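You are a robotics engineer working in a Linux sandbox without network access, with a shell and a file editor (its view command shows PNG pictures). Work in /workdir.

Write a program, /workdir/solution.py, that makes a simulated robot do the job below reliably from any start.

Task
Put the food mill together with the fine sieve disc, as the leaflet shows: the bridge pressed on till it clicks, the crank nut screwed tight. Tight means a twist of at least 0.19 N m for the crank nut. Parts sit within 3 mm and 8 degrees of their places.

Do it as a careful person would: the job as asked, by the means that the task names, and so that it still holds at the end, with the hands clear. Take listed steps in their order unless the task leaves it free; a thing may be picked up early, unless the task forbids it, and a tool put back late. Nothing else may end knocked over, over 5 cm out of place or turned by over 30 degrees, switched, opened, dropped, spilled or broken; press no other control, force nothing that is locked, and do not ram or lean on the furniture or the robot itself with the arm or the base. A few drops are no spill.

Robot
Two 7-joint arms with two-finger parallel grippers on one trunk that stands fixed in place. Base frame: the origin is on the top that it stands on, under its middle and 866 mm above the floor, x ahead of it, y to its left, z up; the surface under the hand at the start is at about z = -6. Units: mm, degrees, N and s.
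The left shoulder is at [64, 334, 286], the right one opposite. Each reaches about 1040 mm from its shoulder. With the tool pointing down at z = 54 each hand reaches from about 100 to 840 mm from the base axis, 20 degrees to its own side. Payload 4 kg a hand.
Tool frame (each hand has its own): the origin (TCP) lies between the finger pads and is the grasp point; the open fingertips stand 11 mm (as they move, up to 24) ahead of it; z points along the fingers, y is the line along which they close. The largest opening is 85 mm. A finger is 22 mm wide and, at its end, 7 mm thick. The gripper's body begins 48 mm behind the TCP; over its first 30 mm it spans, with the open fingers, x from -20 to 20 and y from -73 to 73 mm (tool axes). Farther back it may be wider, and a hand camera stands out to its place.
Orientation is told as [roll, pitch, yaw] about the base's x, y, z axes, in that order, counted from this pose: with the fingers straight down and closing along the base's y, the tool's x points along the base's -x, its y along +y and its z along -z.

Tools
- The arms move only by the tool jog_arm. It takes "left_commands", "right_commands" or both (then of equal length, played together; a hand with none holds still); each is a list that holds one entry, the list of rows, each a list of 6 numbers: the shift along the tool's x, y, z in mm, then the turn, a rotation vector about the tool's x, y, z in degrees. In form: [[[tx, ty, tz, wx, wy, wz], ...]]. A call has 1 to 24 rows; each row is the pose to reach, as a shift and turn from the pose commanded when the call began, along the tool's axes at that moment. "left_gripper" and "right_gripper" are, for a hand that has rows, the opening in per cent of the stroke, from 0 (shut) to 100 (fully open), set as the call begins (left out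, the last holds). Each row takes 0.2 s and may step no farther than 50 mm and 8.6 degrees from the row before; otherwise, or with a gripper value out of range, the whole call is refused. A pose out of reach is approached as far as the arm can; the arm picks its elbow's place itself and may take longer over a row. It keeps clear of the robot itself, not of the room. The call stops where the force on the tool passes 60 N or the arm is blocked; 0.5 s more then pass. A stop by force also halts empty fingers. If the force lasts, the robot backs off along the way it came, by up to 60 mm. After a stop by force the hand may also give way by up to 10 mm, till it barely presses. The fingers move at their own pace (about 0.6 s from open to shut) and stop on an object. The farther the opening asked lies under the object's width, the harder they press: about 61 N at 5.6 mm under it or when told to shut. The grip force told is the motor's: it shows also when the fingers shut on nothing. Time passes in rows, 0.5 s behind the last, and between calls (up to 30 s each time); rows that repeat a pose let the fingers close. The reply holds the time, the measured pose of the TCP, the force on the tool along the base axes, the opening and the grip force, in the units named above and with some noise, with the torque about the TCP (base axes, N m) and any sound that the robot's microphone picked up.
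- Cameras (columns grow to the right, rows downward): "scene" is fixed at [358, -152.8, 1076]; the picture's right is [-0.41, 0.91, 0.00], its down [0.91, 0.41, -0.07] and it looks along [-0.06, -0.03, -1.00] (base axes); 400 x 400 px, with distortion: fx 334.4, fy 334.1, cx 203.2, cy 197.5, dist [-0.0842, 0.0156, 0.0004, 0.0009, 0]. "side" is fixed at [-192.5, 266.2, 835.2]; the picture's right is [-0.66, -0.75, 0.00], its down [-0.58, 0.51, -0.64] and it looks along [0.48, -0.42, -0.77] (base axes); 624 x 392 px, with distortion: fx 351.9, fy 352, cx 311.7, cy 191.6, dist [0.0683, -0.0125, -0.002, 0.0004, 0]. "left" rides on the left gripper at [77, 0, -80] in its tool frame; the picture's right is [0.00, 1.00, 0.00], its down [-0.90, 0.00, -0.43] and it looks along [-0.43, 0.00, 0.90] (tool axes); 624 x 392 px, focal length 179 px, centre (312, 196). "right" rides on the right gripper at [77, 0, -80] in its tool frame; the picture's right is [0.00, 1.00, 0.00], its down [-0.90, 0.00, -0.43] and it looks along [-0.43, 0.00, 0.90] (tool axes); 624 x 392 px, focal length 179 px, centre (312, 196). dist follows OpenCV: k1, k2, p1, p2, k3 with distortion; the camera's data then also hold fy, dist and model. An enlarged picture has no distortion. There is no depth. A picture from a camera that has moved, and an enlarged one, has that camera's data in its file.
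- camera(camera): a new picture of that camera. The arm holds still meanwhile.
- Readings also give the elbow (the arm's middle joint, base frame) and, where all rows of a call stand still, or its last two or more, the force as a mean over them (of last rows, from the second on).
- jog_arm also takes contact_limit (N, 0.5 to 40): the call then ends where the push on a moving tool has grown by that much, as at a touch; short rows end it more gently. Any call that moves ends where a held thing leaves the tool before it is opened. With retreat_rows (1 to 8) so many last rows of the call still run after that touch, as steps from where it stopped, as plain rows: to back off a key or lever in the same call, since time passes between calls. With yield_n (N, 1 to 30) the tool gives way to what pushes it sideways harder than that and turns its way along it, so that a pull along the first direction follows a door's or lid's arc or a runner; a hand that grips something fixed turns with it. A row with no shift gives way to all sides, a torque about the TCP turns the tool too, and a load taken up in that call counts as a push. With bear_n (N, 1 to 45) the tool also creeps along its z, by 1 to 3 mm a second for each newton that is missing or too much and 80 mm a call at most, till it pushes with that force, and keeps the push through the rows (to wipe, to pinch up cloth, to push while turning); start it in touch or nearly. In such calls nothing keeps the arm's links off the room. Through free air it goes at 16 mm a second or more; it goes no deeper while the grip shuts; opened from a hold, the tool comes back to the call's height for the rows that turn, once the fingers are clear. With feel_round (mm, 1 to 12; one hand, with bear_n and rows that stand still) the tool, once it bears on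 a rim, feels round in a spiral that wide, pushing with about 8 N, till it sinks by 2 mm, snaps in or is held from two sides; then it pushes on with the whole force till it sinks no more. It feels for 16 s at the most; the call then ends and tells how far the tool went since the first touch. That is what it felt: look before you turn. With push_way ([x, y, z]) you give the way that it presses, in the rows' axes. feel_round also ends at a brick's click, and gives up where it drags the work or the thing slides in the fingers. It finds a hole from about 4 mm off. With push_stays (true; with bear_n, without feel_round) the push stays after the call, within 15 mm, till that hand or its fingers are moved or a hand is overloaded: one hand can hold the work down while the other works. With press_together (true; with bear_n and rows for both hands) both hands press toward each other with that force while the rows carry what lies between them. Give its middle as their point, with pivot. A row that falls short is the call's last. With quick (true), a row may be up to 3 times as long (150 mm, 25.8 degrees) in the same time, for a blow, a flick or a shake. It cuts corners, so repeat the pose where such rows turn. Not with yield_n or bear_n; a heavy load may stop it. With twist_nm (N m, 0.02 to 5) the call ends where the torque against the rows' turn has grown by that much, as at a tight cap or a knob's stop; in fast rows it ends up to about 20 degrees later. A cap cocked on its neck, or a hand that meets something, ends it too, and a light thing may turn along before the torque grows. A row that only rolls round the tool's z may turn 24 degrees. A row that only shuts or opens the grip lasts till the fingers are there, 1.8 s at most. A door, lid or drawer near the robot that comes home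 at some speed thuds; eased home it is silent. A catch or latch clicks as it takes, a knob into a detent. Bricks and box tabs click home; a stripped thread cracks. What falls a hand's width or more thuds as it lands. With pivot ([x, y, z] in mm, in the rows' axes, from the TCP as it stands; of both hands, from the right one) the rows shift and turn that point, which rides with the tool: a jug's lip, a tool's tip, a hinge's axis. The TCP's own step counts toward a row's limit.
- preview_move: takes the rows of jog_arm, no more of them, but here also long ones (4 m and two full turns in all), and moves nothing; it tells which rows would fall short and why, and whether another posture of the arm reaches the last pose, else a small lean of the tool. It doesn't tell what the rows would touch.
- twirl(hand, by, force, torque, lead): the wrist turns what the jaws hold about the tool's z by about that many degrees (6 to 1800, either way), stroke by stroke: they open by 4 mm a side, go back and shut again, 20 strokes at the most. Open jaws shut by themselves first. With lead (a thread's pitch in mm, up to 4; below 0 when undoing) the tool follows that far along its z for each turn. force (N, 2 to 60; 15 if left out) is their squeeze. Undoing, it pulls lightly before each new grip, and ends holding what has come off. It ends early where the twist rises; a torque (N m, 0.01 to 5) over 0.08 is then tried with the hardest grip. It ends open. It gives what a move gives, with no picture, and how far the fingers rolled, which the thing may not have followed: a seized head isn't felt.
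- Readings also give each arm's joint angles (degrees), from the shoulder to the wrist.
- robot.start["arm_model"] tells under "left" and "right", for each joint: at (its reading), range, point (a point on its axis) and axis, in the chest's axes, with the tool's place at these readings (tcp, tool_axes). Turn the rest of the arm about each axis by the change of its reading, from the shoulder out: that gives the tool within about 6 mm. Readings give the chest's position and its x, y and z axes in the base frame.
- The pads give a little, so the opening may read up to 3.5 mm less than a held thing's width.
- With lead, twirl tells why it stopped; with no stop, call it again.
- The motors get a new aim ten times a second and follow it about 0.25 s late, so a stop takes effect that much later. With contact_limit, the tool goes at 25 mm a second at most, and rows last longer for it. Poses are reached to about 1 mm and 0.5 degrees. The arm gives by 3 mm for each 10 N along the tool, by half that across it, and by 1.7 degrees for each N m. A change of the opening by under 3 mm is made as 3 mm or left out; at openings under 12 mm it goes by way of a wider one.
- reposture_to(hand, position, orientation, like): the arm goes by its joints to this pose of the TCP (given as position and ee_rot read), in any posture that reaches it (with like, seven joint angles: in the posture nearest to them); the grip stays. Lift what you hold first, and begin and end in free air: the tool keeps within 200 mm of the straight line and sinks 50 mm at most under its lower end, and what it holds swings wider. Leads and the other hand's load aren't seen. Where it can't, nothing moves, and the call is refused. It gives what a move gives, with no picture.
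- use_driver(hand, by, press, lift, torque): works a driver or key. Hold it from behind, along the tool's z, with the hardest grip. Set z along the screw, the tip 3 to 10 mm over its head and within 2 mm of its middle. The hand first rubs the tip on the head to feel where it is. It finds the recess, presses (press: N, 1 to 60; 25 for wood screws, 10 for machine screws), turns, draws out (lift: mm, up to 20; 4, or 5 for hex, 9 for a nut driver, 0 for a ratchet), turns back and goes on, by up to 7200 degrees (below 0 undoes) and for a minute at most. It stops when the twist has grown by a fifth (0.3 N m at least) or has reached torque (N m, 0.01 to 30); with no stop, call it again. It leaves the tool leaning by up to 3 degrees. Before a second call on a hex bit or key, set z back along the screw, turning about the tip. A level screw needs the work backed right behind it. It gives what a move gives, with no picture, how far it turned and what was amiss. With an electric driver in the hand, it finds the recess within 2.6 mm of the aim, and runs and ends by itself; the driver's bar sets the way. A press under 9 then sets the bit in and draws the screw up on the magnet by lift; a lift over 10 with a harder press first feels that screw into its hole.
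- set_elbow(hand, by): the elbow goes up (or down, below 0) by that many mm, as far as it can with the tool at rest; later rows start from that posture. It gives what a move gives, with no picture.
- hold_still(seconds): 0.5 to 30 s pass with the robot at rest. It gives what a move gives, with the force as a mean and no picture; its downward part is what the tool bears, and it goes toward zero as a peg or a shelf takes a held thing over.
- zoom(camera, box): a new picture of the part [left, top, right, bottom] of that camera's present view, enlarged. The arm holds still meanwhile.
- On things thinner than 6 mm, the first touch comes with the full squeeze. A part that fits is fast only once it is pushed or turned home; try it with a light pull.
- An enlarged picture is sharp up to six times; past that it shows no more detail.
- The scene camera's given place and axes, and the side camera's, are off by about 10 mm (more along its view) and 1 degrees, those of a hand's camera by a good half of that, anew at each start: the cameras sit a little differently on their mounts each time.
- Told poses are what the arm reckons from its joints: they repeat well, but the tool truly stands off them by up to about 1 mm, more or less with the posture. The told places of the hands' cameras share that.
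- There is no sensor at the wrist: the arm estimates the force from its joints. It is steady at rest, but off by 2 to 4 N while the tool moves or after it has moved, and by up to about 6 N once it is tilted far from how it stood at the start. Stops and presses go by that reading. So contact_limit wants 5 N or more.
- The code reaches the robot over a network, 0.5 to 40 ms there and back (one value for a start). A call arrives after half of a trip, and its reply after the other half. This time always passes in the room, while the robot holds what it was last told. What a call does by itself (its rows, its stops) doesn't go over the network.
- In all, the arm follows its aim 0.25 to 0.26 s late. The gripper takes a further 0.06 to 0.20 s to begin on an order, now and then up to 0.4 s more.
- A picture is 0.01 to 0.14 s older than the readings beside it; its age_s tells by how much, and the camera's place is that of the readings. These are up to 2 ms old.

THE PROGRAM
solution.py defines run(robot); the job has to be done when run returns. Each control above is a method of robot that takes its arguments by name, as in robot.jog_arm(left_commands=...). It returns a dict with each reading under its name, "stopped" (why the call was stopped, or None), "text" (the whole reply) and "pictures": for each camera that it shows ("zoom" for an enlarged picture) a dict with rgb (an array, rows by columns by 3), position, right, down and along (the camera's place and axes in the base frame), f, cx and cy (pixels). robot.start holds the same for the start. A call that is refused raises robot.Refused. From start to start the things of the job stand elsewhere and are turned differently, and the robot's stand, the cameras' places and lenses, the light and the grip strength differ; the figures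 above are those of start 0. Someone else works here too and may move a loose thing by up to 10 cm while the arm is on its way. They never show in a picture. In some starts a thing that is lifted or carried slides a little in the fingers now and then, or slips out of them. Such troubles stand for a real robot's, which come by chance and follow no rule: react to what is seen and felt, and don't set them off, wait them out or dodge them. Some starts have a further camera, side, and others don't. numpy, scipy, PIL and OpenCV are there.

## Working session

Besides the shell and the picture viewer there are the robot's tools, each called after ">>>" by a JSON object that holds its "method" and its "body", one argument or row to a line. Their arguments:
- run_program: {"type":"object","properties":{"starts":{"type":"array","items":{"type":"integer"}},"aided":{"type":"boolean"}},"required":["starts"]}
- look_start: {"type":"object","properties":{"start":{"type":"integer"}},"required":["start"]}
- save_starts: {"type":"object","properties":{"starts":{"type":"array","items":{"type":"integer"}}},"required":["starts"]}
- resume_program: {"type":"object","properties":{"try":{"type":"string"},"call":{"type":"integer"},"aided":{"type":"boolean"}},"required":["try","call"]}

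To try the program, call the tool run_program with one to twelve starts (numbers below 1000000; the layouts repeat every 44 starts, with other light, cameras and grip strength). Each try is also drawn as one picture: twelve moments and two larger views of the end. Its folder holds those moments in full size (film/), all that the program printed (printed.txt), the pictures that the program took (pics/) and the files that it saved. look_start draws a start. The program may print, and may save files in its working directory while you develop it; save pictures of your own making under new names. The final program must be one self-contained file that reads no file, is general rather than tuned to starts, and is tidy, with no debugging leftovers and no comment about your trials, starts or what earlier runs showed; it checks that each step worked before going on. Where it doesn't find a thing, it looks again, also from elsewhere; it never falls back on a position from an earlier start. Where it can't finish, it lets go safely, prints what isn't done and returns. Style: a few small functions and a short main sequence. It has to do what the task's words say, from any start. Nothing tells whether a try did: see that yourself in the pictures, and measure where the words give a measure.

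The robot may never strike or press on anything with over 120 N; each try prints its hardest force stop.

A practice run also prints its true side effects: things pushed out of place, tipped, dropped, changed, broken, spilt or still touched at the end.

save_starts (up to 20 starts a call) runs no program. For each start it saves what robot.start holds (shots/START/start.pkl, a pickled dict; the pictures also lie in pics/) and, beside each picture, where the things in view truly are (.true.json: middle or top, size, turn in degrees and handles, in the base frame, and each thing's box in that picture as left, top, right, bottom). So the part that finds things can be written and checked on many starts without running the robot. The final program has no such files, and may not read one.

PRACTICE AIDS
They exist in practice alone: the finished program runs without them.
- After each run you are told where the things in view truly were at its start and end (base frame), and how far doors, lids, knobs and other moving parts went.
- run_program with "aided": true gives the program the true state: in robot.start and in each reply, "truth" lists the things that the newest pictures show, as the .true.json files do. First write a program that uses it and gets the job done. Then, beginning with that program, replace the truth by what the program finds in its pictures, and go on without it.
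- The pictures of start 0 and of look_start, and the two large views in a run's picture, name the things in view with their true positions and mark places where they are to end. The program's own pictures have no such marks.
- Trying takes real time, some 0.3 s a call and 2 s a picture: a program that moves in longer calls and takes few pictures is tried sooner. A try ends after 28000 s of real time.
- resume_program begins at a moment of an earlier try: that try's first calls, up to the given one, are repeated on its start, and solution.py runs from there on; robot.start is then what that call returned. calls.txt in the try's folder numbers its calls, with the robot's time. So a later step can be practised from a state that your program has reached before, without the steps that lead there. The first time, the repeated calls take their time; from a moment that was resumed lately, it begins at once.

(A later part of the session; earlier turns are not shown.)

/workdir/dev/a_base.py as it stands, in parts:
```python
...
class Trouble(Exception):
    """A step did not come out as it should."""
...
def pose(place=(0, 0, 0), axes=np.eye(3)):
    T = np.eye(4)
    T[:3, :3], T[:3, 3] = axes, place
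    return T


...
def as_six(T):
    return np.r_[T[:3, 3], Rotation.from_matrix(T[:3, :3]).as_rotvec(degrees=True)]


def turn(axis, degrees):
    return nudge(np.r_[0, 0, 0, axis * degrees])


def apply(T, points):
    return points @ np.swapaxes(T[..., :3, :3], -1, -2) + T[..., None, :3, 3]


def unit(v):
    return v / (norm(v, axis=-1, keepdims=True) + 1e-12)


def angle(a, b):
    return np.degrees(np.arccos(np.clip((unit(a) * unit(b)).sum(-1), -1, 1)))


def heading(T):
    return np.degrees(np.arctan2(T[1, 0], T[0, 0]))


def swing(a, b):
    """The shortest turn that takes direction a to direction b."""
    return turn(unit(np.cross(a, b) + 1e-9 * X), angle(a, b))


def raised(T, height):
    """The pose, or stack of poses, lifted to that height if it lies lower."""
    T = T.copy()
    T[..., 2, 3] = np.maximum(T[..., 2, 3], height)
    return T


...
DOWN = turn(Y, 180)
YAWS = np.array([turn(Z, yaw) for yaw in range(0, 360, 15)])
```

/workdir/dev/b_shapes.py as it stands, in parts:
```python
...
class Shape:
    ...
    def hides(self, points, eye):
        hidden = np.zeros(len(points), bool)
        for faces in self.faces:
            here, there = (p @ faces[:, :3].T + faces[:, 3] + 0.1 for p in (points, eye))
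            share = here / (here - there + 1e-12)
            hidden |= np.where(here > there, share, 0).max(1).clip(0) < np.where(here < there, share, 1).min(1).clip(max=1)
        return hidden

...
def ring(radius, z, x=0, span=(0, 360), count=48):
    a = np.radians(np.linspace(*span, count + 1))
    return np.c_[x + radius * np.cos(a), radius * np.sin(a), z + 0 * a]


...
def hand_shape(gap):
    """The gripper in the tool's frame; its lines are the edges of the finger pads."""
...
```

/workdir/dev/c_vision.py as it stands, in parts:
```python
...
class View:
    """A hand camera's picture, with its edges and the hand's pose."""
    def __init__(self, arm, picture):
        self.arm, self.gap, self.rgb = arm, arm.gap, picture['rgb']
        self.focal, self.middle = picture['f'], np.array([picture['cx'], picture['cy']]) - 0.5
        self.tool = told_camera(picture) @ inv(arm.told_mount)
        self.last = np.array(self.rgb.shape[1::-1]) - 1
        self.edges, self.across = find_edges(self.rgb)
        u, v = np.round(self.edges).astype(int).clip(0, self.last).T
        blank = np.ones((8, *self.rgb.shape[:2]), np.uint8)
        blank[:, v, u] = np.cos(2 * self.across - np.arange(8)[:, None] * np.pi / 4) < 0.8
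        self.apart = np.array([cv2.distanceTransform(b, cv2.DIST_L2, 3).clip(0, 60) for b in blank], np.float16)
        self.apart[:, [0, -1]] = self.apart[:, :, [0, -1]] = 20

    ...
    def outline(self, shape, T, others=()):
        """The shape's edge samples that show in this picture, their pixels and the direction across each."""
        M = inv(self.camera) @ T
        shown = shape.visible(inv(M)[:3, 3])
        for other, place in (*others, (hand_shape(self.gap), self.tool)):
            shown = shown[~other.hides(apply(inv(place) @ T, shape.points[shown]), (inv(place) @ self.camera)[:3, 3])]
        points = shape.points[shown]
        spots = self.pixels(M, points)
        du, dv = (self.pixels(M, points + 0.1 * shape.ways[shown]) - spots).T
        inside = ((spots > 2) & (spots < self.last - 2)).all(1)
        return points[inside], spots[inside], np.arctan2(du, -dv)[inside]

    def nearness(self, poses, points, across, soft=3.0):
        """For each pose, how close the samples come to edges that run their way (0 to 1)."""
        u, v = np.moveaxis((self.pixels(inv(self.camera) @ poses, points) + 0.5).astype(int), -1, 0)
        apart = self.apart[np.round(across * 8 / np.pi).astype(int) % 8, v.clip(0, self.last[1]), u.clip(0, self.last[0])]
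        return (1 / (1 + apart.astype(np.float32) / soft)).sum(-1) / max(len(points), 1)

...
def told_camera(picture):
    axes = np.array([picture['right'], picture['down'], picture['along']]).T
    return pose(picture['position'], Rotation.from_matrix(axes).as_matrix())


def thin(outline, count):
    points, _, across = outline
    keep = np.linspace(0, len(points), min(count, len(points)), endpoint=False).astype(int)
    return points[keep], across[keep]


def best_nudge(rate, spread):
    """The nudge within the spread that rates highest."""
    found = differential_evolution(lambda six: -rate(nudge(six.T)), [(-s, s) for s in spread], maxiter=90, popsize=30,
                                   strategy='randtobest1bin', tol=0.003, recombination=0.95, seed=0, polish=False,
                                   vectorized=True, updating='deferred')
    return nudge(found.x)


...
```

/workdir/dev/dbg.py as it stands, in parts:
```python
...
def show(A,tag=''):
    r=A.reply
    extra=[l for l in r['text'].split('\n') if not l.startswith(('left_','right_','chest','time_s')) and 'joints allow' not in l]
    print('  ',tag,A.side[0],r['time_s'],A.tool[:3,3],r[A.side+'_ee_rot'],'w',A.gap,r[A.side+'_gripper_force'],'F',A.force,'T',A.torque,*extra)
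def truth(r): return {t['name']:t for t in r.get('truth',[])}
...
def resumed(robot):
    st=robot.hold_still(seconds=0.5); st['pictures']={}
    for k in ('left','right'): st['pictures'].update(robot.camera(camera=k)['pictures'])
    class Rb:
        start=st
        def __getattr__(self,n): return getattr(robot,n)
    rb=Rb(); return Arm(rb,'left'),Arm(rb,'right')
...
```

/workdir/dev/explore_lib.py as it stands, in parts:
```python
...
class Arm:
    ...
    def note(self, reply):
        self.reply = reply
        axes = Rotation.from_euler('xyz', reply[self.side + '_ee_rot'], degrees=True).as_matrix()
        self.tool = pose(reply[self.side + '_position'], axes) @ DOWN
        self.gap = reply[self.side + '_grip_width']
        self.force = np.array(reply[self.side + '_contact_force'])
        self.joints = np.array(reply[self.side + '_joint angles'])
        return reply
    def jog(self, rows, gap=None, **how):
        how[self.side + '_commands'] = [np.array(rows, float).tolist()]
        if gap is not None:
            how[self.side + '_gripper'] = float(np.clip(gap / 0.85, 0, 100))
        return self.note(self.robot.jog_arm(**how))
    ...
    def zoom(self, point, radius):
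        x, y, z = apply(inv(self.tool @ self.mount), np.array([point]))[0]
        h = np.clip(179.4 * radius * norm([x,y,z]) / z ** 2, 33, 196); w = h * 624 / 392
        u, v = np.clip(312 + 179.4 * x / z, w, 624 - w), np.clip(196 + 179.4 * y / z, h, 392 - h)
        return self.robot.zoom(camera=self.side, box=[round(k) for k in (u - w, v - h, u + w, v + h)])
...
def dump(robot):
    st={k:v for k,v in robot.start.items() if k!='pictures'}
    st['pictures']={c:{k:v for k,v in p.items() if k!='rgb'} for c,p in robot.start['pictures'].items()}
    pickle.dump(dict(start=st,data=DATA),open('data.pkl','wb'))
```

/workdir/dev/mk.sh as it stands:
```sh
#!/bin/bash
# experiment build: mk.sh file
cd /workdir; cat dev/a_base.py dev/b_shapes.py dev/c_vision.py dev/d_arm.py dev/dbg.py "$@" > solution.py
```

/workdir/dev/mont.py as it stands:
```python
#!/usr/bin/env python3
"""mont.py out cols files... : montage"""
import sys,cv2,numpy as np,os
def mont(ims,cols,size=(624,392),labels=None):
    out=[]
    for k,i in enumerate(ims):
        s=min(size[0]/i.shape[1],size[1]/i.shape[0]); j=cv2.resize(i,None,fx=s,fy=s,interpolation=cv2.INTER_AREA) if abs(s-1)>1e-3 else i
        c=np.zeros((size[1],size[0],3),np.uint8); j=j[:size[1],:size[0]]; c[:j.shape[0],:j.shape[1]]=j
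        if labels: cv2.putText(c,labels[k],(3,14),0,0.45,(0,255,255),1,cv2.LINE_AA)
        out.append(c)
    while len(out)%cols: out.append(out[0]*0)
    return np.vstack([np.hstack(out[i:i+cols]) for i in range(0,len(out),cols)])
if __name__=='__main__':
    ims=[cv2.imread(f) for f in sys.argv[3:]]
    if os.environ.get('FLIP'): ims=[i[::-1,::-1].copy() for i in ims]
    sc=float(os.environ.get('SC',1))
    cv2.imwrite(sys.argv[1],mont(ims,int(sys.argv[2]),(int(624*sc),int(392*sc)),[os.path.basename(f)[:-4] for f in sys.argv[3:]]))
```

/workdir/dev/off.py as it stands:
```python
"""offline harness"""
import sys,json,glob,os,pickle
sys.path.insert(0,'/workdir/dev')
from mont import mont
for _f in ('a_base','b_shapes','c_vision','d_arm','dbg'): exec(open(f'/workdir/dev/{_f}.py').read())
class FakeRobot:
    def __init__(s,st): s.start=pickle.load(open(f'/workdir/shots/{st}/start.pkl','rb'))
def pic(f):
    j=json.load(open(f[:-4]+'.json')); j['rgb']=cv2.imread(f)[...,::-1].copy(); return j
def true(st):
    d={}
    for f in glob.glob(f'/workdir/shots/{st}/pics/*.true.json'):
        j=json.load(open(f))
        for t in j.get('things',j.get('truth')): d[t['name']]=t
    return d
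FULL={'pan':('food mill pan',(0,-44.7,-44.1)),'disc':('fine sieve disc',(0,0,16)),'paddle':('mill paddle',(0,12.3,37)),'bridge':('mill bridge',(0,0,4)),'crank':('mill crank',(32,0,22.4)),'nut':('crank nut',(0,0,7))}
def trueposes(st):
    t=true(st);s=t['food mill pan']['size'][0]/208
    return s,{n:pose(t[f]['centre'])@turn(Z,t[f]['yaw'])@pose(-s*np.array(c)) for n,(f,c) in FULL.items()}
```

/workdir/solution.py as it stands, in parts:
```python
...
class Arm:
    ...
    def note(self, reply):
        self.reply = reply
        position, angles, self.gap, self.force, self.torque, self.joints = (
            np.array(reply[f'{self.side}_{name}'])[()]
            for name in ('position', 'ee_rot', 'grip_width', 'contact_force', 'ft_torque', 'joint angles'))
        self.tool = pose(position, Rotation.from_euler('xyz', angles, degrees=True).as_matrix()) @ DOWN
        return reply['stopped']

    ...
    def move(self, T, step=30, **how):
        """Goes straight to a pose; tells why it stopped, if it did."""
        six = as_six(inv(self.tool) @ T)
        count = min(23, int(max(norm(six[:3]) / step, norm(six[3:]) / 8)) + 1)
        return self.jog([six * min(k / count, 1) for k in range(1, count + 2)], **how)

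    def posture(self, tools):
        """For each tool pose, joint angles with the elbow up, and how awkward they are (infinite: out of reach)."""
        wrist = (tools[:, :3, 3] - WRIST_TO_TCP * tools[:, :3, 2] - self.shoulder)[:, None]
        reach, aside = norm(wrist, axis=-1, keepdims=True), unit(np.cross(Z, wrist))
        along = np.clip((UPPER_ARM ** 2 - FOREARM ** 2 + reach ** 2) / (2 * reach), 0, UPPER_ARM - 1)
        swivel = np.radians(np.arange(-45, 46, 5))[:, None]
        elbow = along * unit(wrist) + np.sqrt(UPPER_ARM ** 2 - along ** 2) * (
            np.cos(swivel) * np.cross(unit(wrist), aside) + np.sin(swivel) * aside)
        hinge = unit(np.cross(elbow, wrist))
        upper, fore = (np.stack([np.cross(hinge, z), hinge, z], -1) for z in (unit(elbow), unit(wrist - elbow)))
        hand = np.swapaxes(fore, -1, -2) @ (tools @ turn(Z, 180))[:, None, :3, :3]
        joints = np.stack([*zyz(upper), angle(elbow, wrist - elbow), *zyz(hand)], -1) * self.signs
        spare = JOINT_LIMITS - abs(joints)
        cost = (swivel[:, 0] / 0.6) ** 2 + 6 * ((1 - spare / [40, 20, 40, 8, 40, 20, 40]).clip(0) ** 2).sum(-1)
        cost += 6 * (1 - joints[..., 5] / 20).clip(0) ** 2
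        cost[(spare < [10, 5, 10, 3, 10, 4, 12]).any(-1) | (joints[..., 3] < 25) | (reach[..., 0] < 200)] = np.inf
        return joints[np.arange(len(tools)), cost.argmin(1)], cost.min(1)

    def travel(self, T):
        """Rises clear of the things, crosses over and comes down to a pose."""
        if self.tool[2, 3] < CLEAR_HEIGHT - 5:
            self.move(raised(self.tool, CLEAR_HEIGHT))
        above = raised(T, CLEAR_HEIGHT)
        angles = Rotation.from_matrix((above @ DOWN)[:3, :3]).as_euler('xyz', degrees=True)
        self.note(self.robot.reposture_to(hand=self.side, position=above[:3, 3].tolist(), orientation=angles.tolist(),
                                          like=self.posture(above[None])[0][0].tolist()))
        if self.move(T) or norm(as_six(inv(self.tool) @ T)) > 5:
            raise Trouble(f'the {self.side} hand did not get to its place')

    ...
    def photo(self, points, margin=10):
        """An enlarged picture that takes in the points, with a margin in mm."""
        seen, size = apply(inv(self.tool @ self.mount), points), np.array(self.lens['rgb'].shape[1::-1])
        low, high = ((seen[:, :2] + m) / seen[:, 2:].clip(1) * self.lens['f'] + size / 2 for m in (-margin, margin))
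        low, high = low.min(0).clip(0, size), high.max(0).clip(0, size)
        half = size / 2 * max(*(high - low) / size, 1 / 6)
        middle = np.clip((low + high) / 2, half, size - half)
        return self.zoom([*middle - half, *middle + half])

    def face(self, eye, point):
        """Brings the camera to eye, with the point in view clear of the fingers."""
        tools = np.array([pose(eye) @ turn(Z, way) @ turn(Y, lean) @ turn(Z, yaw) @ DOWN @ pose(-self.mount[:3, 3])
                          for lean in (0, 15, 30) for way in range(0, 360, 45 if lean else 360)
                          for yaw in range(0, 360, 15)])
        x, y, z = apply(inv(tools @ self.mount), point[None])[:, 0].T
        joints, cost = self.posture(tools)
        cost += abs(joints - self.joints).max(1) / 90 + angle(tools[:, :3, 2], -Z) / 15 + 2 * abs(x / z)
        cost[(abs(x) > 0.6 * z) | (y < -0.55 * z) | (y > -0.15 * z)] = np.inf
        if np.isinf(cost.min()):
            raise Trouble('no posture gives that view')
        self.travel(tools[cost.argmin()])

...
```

```bash
cd /workdir && cp dev/d_arm.py tmp/d_arm_old.py && cat > dev/d_arm.py <<'E'


# ---------------------------------------------------------------- the arms

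JOINT_LIMITS = np.array([175, 126, 175, 145, 175, 117, 175])
UPPER_ARM, FOREARM, WRIST_TO_TCP = 420.8, 314.4, 309.5
CLEAR_HEIGHT, PARK_HEIGHT, OPEN = 210, 370, 85
STANCES = np.vstack([turn(Z, way) @ turn(Y, lean) @ YAWS @ DOWN
                     for lean in (0, 15, 30) for way in range(0, 360, 45 if lean else 360)])


def zyz(R):
    return np.degrees([np.arctan2(R[..., 1, 2], R[..., 0, 2]), np.arccos(np.clip(R[..., 2, 2], -1, 1)),
                       np.arctan2(R[..., 2, 1], -R[..., 2, 0])])


def lean_of(tools):
    return angle(tools[..., :3, 2], -Z)


class Arm:
    def __init__(self, robot, side):
        self.robot, self.side, self.outward = robot, side, 1 if side == 'left' else -1
        self.shoulder = np.array([60, 330 * self.outward, 286.0])
        self.signs = np.array([-1, 1, 1, 1, 1, 1, 1] if side == 'left' else [1, 1, -1, 1, -1, 1, -1])
        self.berth = pose((300, 540 * self.outward, PARK_HEIGHT)) @ turn(Z, 180) @ DOWN
        self.other, self.load, self.clicks = None, [], 0
        self.note(robot.start)
        self.lens = robot.start['pictures'][side]
        self.mount = self.told_mount = inv(self.tool) @ told_camera(self.lens)

    def note(self, reply):
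        position, angles, self.gap, self.force, self.joints = (
            np.array(reply[f'{self.side}_{name}'])[()]
            for name in ('position', 'ee_rot', 'grip_width', 'contact_force', 'joint angles'))
        self.tool = pose(position, Rotation.from_euler('xyz', angles, degrees=True).as_matrix()) @ DOWN
        self.clicks += len(re.findall('heard.*(?:snap|click)', reply['text']))
        return reply['stopped']

    def jog(self, rows, gap=None, **how):
        how[self.side + '_commands'] = [np.array(rows, float).tolist()]
        if gap is not None:
            how[self.side + '_gripper'] = float(np.clip(100 * gap / OPEN, 0, 100))
        return self.note(self.robot.jog_arm(**how))

    def grip(self, gap):
        if abs(gap - self.gap) > 1:
            self.jog(np.zeros((3, 6)), gap)

    def move(self, T, step=30, **how):
        """Goes straight to a pose; tells why it stopped, if it did."""
        six = as_six(inv(self.tool) @ T)
        count = min(23, int(max(norm(six[:3]) / step, norm(six[3:]) / 8)) + 1)
        return self.jog([six * min(k / count, 1) for k in range(1, count + 2)], **how)

    def is_at(self, T, within=4):
        return norm(as_six(inv(self.tool) @ T)) < within

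    def posture(self, tools):
        """For each tool pose, joint angles with the elbow up, and how awkward they are (infinite: out of reach)."""
        wrist = (tools[:, :3, 3] - WRIST_TO_TCP * tools[:, :3, 2] - self.shoulder)[:, None]
        reach, aside = norm(wrist, axis=-1, keepdims=True), unit(np.cross(Z, wrist))
        along = np.clip((UPPER_ARM ** 2 - FOREARM ** 2 + reach ** 2) / (2 * reach), 0, UPPER_ARM - 1)
        swivel = np.radians(np.arange(-45, 46, 5))[:, None]
        elbow = along * unit(wrist) + np.sqrt(UPPER_ARM ** 2 - along ** 2) * (
            np.cos(swivel) * np.cross(unit(wrist), aside) + np.sin(swivel) * aside)
        hinge = unit(np.cross(elbow, wrist))
        upper, fore = (np.stack([np.cross(hinge, z), hinge, z], -1) for z in (unit(elbow), unit(wrist - elbow)))
        hand = np.swapaxes(fore, -1, -2) @ (tools @ turn(Z, 180))[:, None, :3, :3]
        joints = np.stack([*zyz(upper), angle(elbow, wrist - elbow), *zyz(hand)], -1) * self.signs
        spare = JOINT_LIMITS - abs(joints)
        cost = (swivel[:, 0] / 0.6) ** 2 + 6 * ((1 - spare / [40, 20, 40, 8, 40, 20, 40]).clip(0) ** 2).sum(-1)
        cost += 6 * (1 - joints[..., 5] / 20).clip(0) ** 2
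        cost[(spare < [10, 5, 10, 3, 10, 4, 12]).any(-1) | (joints[..., 3] < 25) | (reach[..., 0] < 200)] = np.inf
        across = (-self.outward * tools[:, 1, 3] / 200).clip(0) ** 3
        return joints[np.arange(len(tools)), cost.argmin(1)], cost.min(1) + across

    def reposture(self, T):
        angles = Rotation.from_matrix((T @ DOWN)[:3, :3]).as_euler('xyz', degrees=True)
        self.note(self.robot.reposture_to(hand=self.side, position=T[:3, 3].tolist(), orientation=angles.tolist(),
                                          like=self.posture(T[None])[0][0].tolist()))

    def polar(self, T):
        """A tool pose as bearing, distance and height from the shoulder, the lean, and the roll from outward."""
        x, y, z = T[:3, 3] - self.shoulder
        bearing, lean = np.degrees(np.arctan2(y, x)), swing(-Z, T[:3, 2])
        return np.r_[bearing, np.hypot(x, y), z, as_six(lean)[3:], heading(turn(Z, -bearing) @ inv(lean) @ T)]

    def sweep(self, T):
        """Swings round the shoulder to a pose, so that the wrist need not roll through its stop."""
        for _ in range(5):
            here, there = self.polar(self.tool), self.polar(T)
            change = there - here
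            count = int(max(norm(change[:3] * (max(here[1], there[1]) / 57, 1, 1)) / 40,
                            (norm(change[3:6]) + abs(change[0] + change[6])) / 8)) + 1
            path = [pose(self.shoulder + turn(Z, bearing)[:3, :3] @ (distance, 0, height)) @ turn(np.array(lean), 1)
                    @ turn(Z, bearing + roll + 180) @ DOWN
                    for bearing, distance, height, *lean, roll in np.linspace(here, there, count + 1)[1:22]]
            if self.jog([as_six(inv(self.tool) @ step) for step in path]) or count == len(path):
                return

    def rise(self, height=CLEAR_HEIGHT):
        if self.tool[2, 3] < height - 5:
            self.move(raised(self.tool, height), step=20)

    def travel(self, T, alone=True):
        """Rises clear of the things, crosses over and comes down to a pose; alone: the other arm parks first."""
        if alone:
            self.other.park()
        self.rise()
        above = raised(T, CLEAR_HEIGHT)
        self.sweep(above)
        if not self.is_at(above):
            self.reposture(above)
        if self.move(T) or not self.is_at(T):
            raise Trouble(f'the {self.side} hand did not get to its place')

    def park(self):
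        if not self.is_at(self.berth):
            self.travel(self.berth, alone=False)

    def photo(self, points, margin=10):
        """An enlarged picture that takes in the points, with a margin in mm."""
        seen, size = apply(inv(self.tool @ self.mount), points), np.array(self.lens['rgb'].shape[1::-1])
        low, high = ((seen[:, :2] + m) / seen[:, 2:].clip(1) * self.lens['f'] + size / 2 for m in (-margin, margin))
        low, high = low.min(0).clip(0, size), high.max(0).clip(0, size)
        half = size / 2 * max(*(high - low) / size, 1 / 6)
        middle = np.clip((low + high) / 2, half, size - half)
        frame = [int(round(k)) for k in (*middle - half, *middle + half)]
        return View(self, self.robot.zoom(camera=self.side, box=frame)['pictures']['zoom'])

    def look(self, points, distance, count=1):
        """Pictures of the points from above, each from another side."""
        tools = raised(pose(points.mean(0)) @ STANCES @ pose(-distance * Z), CLEAR_HEIGHT)
        eyes, (joints, cost), views = (tools @ self.mount)[:, :3, 3], self.posture(tools), []
        cost += (lean_of(tools) / 15) ** 2
        for _ in range(count):
            best = (cost + abs(joints - self.joints).max(1) / 120).argmin()
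            if np.isinf(cost[best]):
                raise Trouble('no posture gives that view')
            self.travel(tools[best])
            views.append(self.photo(points, 15))
            cost += 9 * (1 - norm(eyes - eyes[best], axis=1) / 200).clip(0)
        return views
E
sed -i '1i import re' dev/a_base.py
python3 - <<'E'
import re
s=open('/workdir/dev/c_vision.py').read()
s=s.replace("        self.last = np.array","        self.screens = [(shape, self.tool @ T) for shape, T in [(hand_shape(arm.gap), pose()), *arm.load]]\n        self.last = np.array")
s=s.replace("""        for other, place in (*others, (hand_shape(self.gap), self.tool)):
            shown = shown[~other.hides(apply(inv(place) @ T, shape.points[shown]), (inv(place) @ self.camera)[:3, 3])]
""","""        for other, place in (*others, *self.screens):
            if other is not shape:
                shown = shown[~other.hides(apply(inv(place) @ T, shape.points[shown]), (inv(place) @ self.camera)[:3, 3])]
""")
open('/workdir/dev/c_vision.py','w').write(s)
s=open('/workdir/dev/dbg.py').read()
s=s.replace("    r=A.reply\n","    r=LAST['reply']\n").replace("'T',A.torque,","")
s+='''
_note=Arm.note
def _n(self,reply): LAST['reply']=reply; return _note(self,reply)
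Arm.note=_n
_rep=Arm.reposture
def _r(self,T):
    print('   REPOSTURE',self.side,'from',self.polar(self.tool),'to',self.polar(T),'joints',self.joints,'want',self.posture(T[None])); show(self); _rep(self,T)
Arm.reposture=_r
'''
open('/workdir/dev/dbg.py','w').write(s)
E
cat > tmp/exp4.py <<'E'
def run(robot):
    L,R=Arm(robot,'left'),Arm(robot,'right');L.other,R.other=R,L
    out=[]
    for A in (L,R):
        A.rise(PARK_HEIGHT);_rep(A,A.berth);show(A)
        fv=[]
        for w in (10,50,85):
            A.grip(w); fv.append(A.photo(apply(A.tool,hand_shape(A.gap).points),14))
        sm=[(v,*thin(v.outline(hand_shape(v.gap),v.tool),150)) for v in fv]
        A.mount=inv(best_nudge(lambda N:sum(v.nearness(v.tool@N,*x) for v,*x in sm),[16]*3+[2]*3))@A.mount
    for x,y in ((400,450),(170,450),(170,230),(400,230),(400,-450),(170,-450),(170,-230),(400,-230),(400,0),(200,0)):
        A=L if y>0 else R
        v,=A.look(ring(170,0)+(x,y,0),350)
        show(A);print(A.joints,A.posture(A.tool[None]),v.focal)
    pickle.dump({A.side:A.mount for A in (L,R)},open('mounts.pkl','wb'))
E
bash dev/mk.sh tmp/exp4.py
```

```text
(no output)
```

>>> {"method": "run_program", "body": {
  "starts": [0,35]
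}}

```text
start 0: the program ran to its end; ended at 64 s after 46 calls; force stops 0; side effects: none; picture: runs/021_start0/film.png
truly, at the start (base frame, mm): food mill pan middle [346.0, -70.0, 47.0], turned -81.0 degrees; fine sieve disc middle [168.0, 180.0, 21.0], turned -136.0 degrees; mill paddle middle [335.0, -265.0, 48.0], turned -50.0 degrees; mill crank middle [391.0, -415.0, 36.0], turned -80.0 degrees; mill bridge middle [470.0, -335.0, 20.0], turned -80.0 degrees; crank nut middle [261.0, -474.0, 13.0], turned 109.0 degrees; nutcracker lever middle [655.0, 117.0, 189.0], turned to -0.0 degrees (shut 0.0, open 62.0); food mill leaflet middle [619.0, -178.0, 126.0], turned -81.0 degrees; hazelnut cup middle [376.0, -571.0, 31.0], turned -111.0 degrees; food mill right board middle [384.0, -351.0, 15.0], turned -80.0 degrees
truly, at the end (base frame, mm): food mill pan middle [346.0, -70.0, 47.0], turned -81.0 degrees; fine sieve disc middle [168.0, 180.0, 21.0], turned -136.0 degrees; mill paddle middle [335.0, -265.0, 48.0], turned -50.0 degrees; mill crank middle [391.0, -415.0, 36.0], turned -80.0 degrees; mill bridge middle [470.0, -335.0, 20.0], turned -80.0 degrees; crank nut middle [261.0, -474.0, 13.0], turned 109.0 degrees; citrus press lever middle [624.0, 374.0, 319.0], turned to -0.0 degrees (shut 0.0, open 65.0); spinner lid middle [579.0, 652.0, 153.0], turned to -0.0 degrees (shut 0.0, open 100.0); raclette pan middle [291.0, 576.0, 5.0], turned 9.0 degrees; raclette pan middle [387.0, 591.0, 5.0], turned 9.0 degrees; raclette pan middle [194.0, 560.0, 5.0], turned 9.0 degrees; raclette grill power button middle [296.0, 715.0, 21.0], slid to -0.0 (shut 0.0, open 3.0); juice glass middle [212.0, 359.0, 37.0], turned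 99.0 degrees; food mill left board middle [277.0, 179.0, 0.0], turned -81.0 degrees; spinner basket middle [580.0, 652.0, 76.0], turned to -0.0 degrees (shut 0.0, open 360.0); raclette pan middle [97.0, 544.0, 5.0], turned 9.0 degrees
truly, parts that move: nutcracker lever turns from 0 (shut) to 62 (open) degrees: -0 at the start, -0 to -0 on the way, -0 at the end; citrus press lever turns from 0 (shut) to 65 (open) degrees: -0 at the start, -0 to -0 on the way, -0 at the end; spinner lid turns from 0 (shut) to 100 (open) degrees: -0 at the start, -0 to -0 on the way, -0 at the end; spinner basket turns from 0 (shut) to 360 (open) degrees: -0 at the start, -0 to -0 on the way, -0 at the end; salad spinner crank turns from 0 (shut) to 360 (open) degrees: -0 at the start, -0 to -0 on the way, -0 at the end; raclette grill power button slides from 0 (shut) to 3 (open) mm: -0 at the start, -0 to -0 on the way, -0 at the end; nut mill crank turns from 0 (shut) to 360 (open) degrees: 0 at the start, 0 to 0 on the way, 0 at the end
    l 5.4 [299.8 540.1 369.8] [0.1, 0.2, 179.9] w 85.1 0.2 F [ 0.9 -0.1 -0.9]
    r 20.8 [ 300.3 -540.1  370.2] [0.0, -0.1, -179.9] w 85.1 0.0 F [ 0.7  0.1 -0.5]
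    l 28.2 [403.7 450.1 349.8] [-0.3, 0.2, 149.9] w 85.1 0.1 F [-1.4 -0.1 -1. ]
[-20.5   7.   -1.2  91.1   0.2  81.6  49.4] (array([[-19.22,   6.95,   0.  ,  91.17,   0.04,  81.52,  49.32]]), array([0.])) 436.7
    l 30.4 [264.4 450.  337.9] [8.0, -12.8, 149.4] w 85.1 0.1 F [-1.   0.3 -1.6]
[-22.6   0.5   0.9 102.3   5.5  91.2  52.7] (array([[-23.28,   0.48,  -0.  , 102.39,   5.46,  91.18,  52.42]]), array([0.])) 453.1
    l 34.2 [238.2 165.5 338.4] [13.4, -7.3, 74.3] w 85.1 0.1 F [-1.5  0.2 -0.9]
[ 12.6   3.7 -32.   99.5   1.7  92.6  59.8] (array([[ 42.98,   2.34,  -0.  , 100.42,   0.21,  92.47,  61.84]]), array([0.])) 438.9
    l 37.7 [403.  230.1 350.3] [0.1, 0.3, 134.5] w 85.1 0.0 F [-1.9 -1.  -0.7]
[  1.    6.8 -17.   91.6   1.8  81.7  27.4] (array([[16.04,  6.12, -0.  , 92.03, -0.24, 81.63, 29.5 ]]), array([0.])) 436.7
    r 44.9 [ 403.8 -451.   350.3] [0.0, 0.1, -165.2] w 85.1 0.0 F [ 1.1 -1.6  2. ]
[-13.1   7.    7.5  90.9  -1.   82.   35.6] (array([[-19.44,   7.19,   0.  ,  90.8 ,  -0.06,  81.93,  34.25]]), array([0.])) 421.0
    r 47.3 [ 264.4 -450.1  338.5] [-3.9, -14.3, -164.5] w 85.1 0.1 F [0.3 0.3 1.4]
[-14.6  -0.1   8.6 102.7   5.9  91.   37.6] (array([[-22.94,   0.16,   0.  , 102.54,   5.74,  90.98,  37.36]]), array([0.])) 435.5
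    r 52.2 [ 238.  -166.1  338.7] [-14.9, 0.1, -45.2] w 85.1 0.0 F [ 0.5 -1.1 -0.1]
[ 19.    3.  -25.1  99.9   1.3  92.3  90.6] (array([[ 43.08,   2.01,   0.  , 100.62,   0.35,  92.27,  91.7 ]]), array([0.])) 416.0
    r 56.4 [ 404.1 -231.3  349.9] [-0.1, 0.1, -75.1] w 85.1 0.1 F [1.4 0.5 0.1]
[  5.1   7.  -12.2  91.3   1.4  82.   87.5] (array([[15.92,  6.45,  0.  , 91.73, -0.1 , 81.92, 89.  ]]), array([0.])) 416.0
    r 61.0 [403.3   0.7 350.3] [-0.2, -0.1, -15.1] w 85.1 0.2 F [2.3 0.4 1.1]
[ 26.9  25.5 -28.8  68.8  12.2  88.7 111.3] (array([[ 44.05,  22.83,   0.  ,  69.74,   0.19,  87.56, 120.84]]), array([0.])) 413.6
    r 63.8 [204.3   0.7 349.8] [0.1, 0.1, 30.1] w 85.1 0.1 F [-0.4 -1.8  0.4]
[ 29.1  10.5 -44.6  90.2   7.3  82.4 135.9] (array([[ 26.18,   9.39, -47.73,  91.36,   6.85,  82.35, 135.65]]), array([0.09])) 413.6

start 35: the program ran to its end; ended at 63 s after 47 calls; force stops 0; side effects: none; picture: runs/021_start35/film.png
truly, at the start (base frame, mm): food mill pan middle [312.0, -32.0, 45.0], turned -86.0 degrees; fine sieve disc middle [159.0, 213.0, 18.0], turned -66.0 degrees; mill paddle middle [298.0, -231.0, 51.0], turned -62.0 degrees; mill crank middle [350.0, -345.0, 32.0], turned -82.0 degrees; mill bridge middle [425.0, -274.0, 16.0], turned -82.0 degrees; crank nut middle [202.0, -324.0, 3.0], turned 111.0 degrees; nutcracker lever middle [655.0, 158.0, 204.0], turned to -0.0 degrees (shut 0.0, open 62.0); food mill leaflet middle [600.0, -174.0, 124.0], turned -86.0 degrees; nutcracker middle [623.0, 155.0, 29.0], turned -85.0 degrees; hazelnut cup middle [325.0, -510.0, 29.0], turned -115.0 degrees; citrus press lever middle [636.0, 407.0, 320.0], turned to -0.0 degrees (shut 0.0, open 65.0); muesli bowl middle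 [534.0, -617.0, 20.0], turned 95.0 degrees; nut mill crank middle [736.0, -246.0, 88.0], turned to 0.0 degrees (shut 0.0, open 360.0); oat cup middle [340.0, -669.0, 29.0], turned -115.0 degrees; food mill right board middle [346.0, -285.0, 11.0], turned -82.0 degrees
truly, at the end (base frame, mm): food mill pan middle [312.0, -32.0, 45.0], turned -86.0 degrees; fine sieve disc middle [159.0, 213.0, 18.0], turned -66.0 degrees; mill paddle middle [298.0, -231.0, 51.0], turned -62.0 degrees; mill crank middle [350.0, -345.0, 32.0], turned -82.0 degrees; mill bridge middle [425.0, -274.0, 16.0], turned -82.0 degrees; crank nut middle [202.0, -324.0, 3.0], turned 111.0 degrees; citrus press lever middle [636.0, 409.0, 320.0], turned to -0.0 degrees (shut 0.0, open 65.0); juice glass middle [225.0, 429.0, 33.0], turned 95.0 degrees; raclette pan middle [318.0, 640.0, 2.0], turned 5.0 degrees; raclette pan middle [221.0, 630.0, 2.0], turned 5.0 degrees; raclette pan middle [416.0, 649.0, 2.0], turned 5.0 degrees; spinner lid middle [611.0, 696.0, 151.0], turned to -0.0 degrees (shut 0.0, open 100.0); raclette grill power button middle [333.0, 778.0, 18.0], slid to -0.0 (shut 0.0, open 3.0); coarse sieve disc middle [361.0, 305.0, 18.0], turned -85.0 degrees; food mill left board middle [303.0, 242.0, -3.0], turned -85.0 degrees
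truly, parts that move: nutcracker lever turns from 0 (shut) to 62 (open) degrees: -0 at the start, -0 to -0 on the way, -0 at the end; citrus press lever turns from 0 (shut) to 65 (open) degrees: -0 at the start, -0 to -0 on the way, -0 at the end; nut mill crank turns from 0 (shut) to 360 (open) degrees: 0 at the start, 0 to 0 on the way, 0 at the end; spinner lid turns from 0 (shut) to 100 (open) degrees: -0 at the start, -0 to -0 on the way, -0 at the end; raclette grill power button slides from 0 (shut) to 3 (open) mm: -0 at the start, -0 to -0 on the way, -0 at the end; salad spinner crank turns from 0 (shut) to 360 (open) degrees: -0 at the start, -0 to -0 on the way, -0 at the end
    l 7.0 [299.5 539.9 370.2] [-0.1, 0.0, -179.9] w 85.2 0.0 F [ 0.2 -0.5 -0.1]
    r 22.3 [ 300.3 -539.9  369.4] [0.0, 0.0, -180.0] w 85.2 0.1 F [ 1.5 -0.2 -0.3]
    l 29.8 [403.9 451.1 350.2] [-0.2, -0.1, 150.1] w 85.2 0.1 F [ 0.8 -0.5 -0.2]
[-22.5   7.4  -3.5  90.6   0.7  82.   48.8] (array([[-19.22,   7.21,   0.  ,  90.8 ,   0.21,  81.91,  49.09]]), array([0.])) 422.4
    l 32.2 [264.3 449.8 338. ] [7.7, -12.9, 149.1] w 85.2 0.0 F [-0.3 -0.2  0.1]
[-24.5   0.4  -1.4 102.4   5.8  91.1  52.6] (array([[-22.92,   0.3 ,  -0.  , 102.54,   5.71,  91.05,  52.36]]), array([0.])) 434.0
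    l 36.1 [238.  166.3 338.5] [12.8, -7.5, 74.3] w 85.2 0.0 F [-0.1  1.4 -1.9]
[ 10.9   3.4 -34.   99.8   2.   92.2  59.5] (array([[ 43.34,   1.91,   0.  , 100.73,   0.57,  92.15,  61.47]]), array([0.])) 422.4
    l 39.6 [403.4 229.5 349.6] [-0.3, -0.1, 134.8] w 85.2 0.1 F [-0.8 -0.2  0.5]
[ -0.1   7.2 -19.   91.4   2.7  81.8  26.1] (array([[16.58,  6.32,  0.  , 91.93,  0.31, 81.69, 28.57]]), array([0.])) 422.4
    r 47.1 [ 403.1 -448.9  349.6] [0.1, -0.1, -165.0] w 85.2 0.0 F [ 0.6 -1.3  1.3]
[-14.    7.    6.   91.1  -0.6  82.   35.1] (array([[-19.  ,   7.1 ,  -0.  ,  91.03,   0.14,  81.9 ,  33.98]]), array([0.])) 427.2
    r 49.4 [ 264.2 -450.2  337.7] [-4.2, -14.6, -164.7] w 85.2 0.1 F [-0.1 -1.6 -0.9]
[-15.9   0.3   7.5 102.6   5.7  91.1  37.6] (array([[-23.08,   0.49,   0.  , 102.44,   5.66,  91.17,  37.25]]), array([0.])) 444.1
    r 52.7 [ 238.1 -166.3  337.9] [-0.2, -14.8, -135.3] w 85.2 0.1 F [ 0.7 -0.4 -0.4]
[ 18.9   2.9 -25.  100.1   1.2  92.1   0.6] (array([[ 42.92,   1.95,   0.  , 100.81,   0.26,  92.04,   1.73]]), array([0.])) 445.9
    r 56.2 [ 404.  -230.4  349.9] [0.1, -0.1, -150.1] w 85.2 0.1 F [ 0.8 -1.3  0.2]
[  4.8   7.  -12.9  91.3   1.7  81.9  12.1] (array([[16.25,  6.46,  0.  , 91.72,  0.12, 81.89, 13.63]]), array([0.])) 428.7
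    r 59.9 [403.6   0.4 349.2] [-0.1, -0.1, -119.8] w 85.2 0.1 F [ 1.4 -1.5 -0.3]
[ 29.2  24.8 -24.1  69.2   9.7  88.    8.5] (array([[43.83, 22.84, -0.  , 69.92, -0.07, 87.37, 16.37]]), array([0.])) 426.1
    r 63.3 [203.5  -0.2 350.3] [0.1, 0.2, -120.3] w 85.2 0.0 F [ 0.2 -1.9 -1.3]
[ 40.6   8.3 -30.1  90.8   4.3  81.9 -11.3] (array([[66.59,  6.47,  0.  , 91.64,  0.12, 81.71, -6.91]]), array([0.])) 428.7
```

```bash
cd /workdir && ls runs/021_start0/pics/*zoom.png | tail -10 | xargs env FLIP=1 SC=0.8 python3 dev/mont.py tmp/m.png 3; python3 - <<'E'
exec(open('/workdir/dev/off.py').read())
for st in range(44):
    t=true(st)
    print(st,[(n,h) for n,v in t.items() for h in v.get('handles',[]) if h[2]>150 and h[0]<620])
E
```

```text
0 [('nutcracker lever', [615.0, 110.0, 267.0])]
1 []
2 [('nutcracker lever', [599.0, 192.0, 298.0]), ('citrus press lever', [563.0, 439.0, 426.0])]
3 []
4 [('nutcracker lever', [591.0, 338.0, 294.0]), ('citrus press lever', [603.0, 587.0, 450.0])]
5 []
6 [('nutcracker lever', [606.0, 150.0, 289.0])]
7 []
8 []
9 []
10 []
11 []
12 []
13 []
14 [('nutcracker lever', [618.0, 294.0, 267.0]), ('citrus press lever', [602.0, 543.0, 452.0])]
15 []
16 []
17 [('nutcracker lever', [609.0, 215.0, 290.0]), ('citrus press lever', [567.0, 461.0, 446.0])]
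18 []
19 []
20 [('nutcracker lever', [602.0, 157.0, 272.0]), ('citrus press lever', [586.0, 406.0, 428.0])]
21 []
22 []
23 []
24 []
25 []
26 [('nutcracker lever', [597.0, 257.0, 281.0])]
27 [('nutcracker lever', [596.0, 133.0, 311.0])]
28 []
29 []
30 [('nutcracker lever', [618.0, 325.0, 308.0])]
31 []
32 []
33 [('nutcracker lever', [611.0, 271.0, 296.0])]
34 []
35 [('nutcracker lever', [611.0, 153.0, 288.0]), ('citrus press lever', [589.0, 402.0, 427.0])]
36 [('nutcracker lever', [610.0, 184.0, 299.0]), ('citrus press lever', [551.0, 427.0, 429.0])]
37 []
38 []
39 []
40 [('nutcracker lever', [567.0, 410.0, 279.0])]
41 [('nutcracker lever', [614.0, 271.0, 276.0]), ('citrus press lever', [586.0, 519.0, 429.0])]
42 [('nutcracker lever', [617.0, 144.0, 306.0]), ('citrus press lever', [562.0, 388.0, 460.0])]
43 []
```

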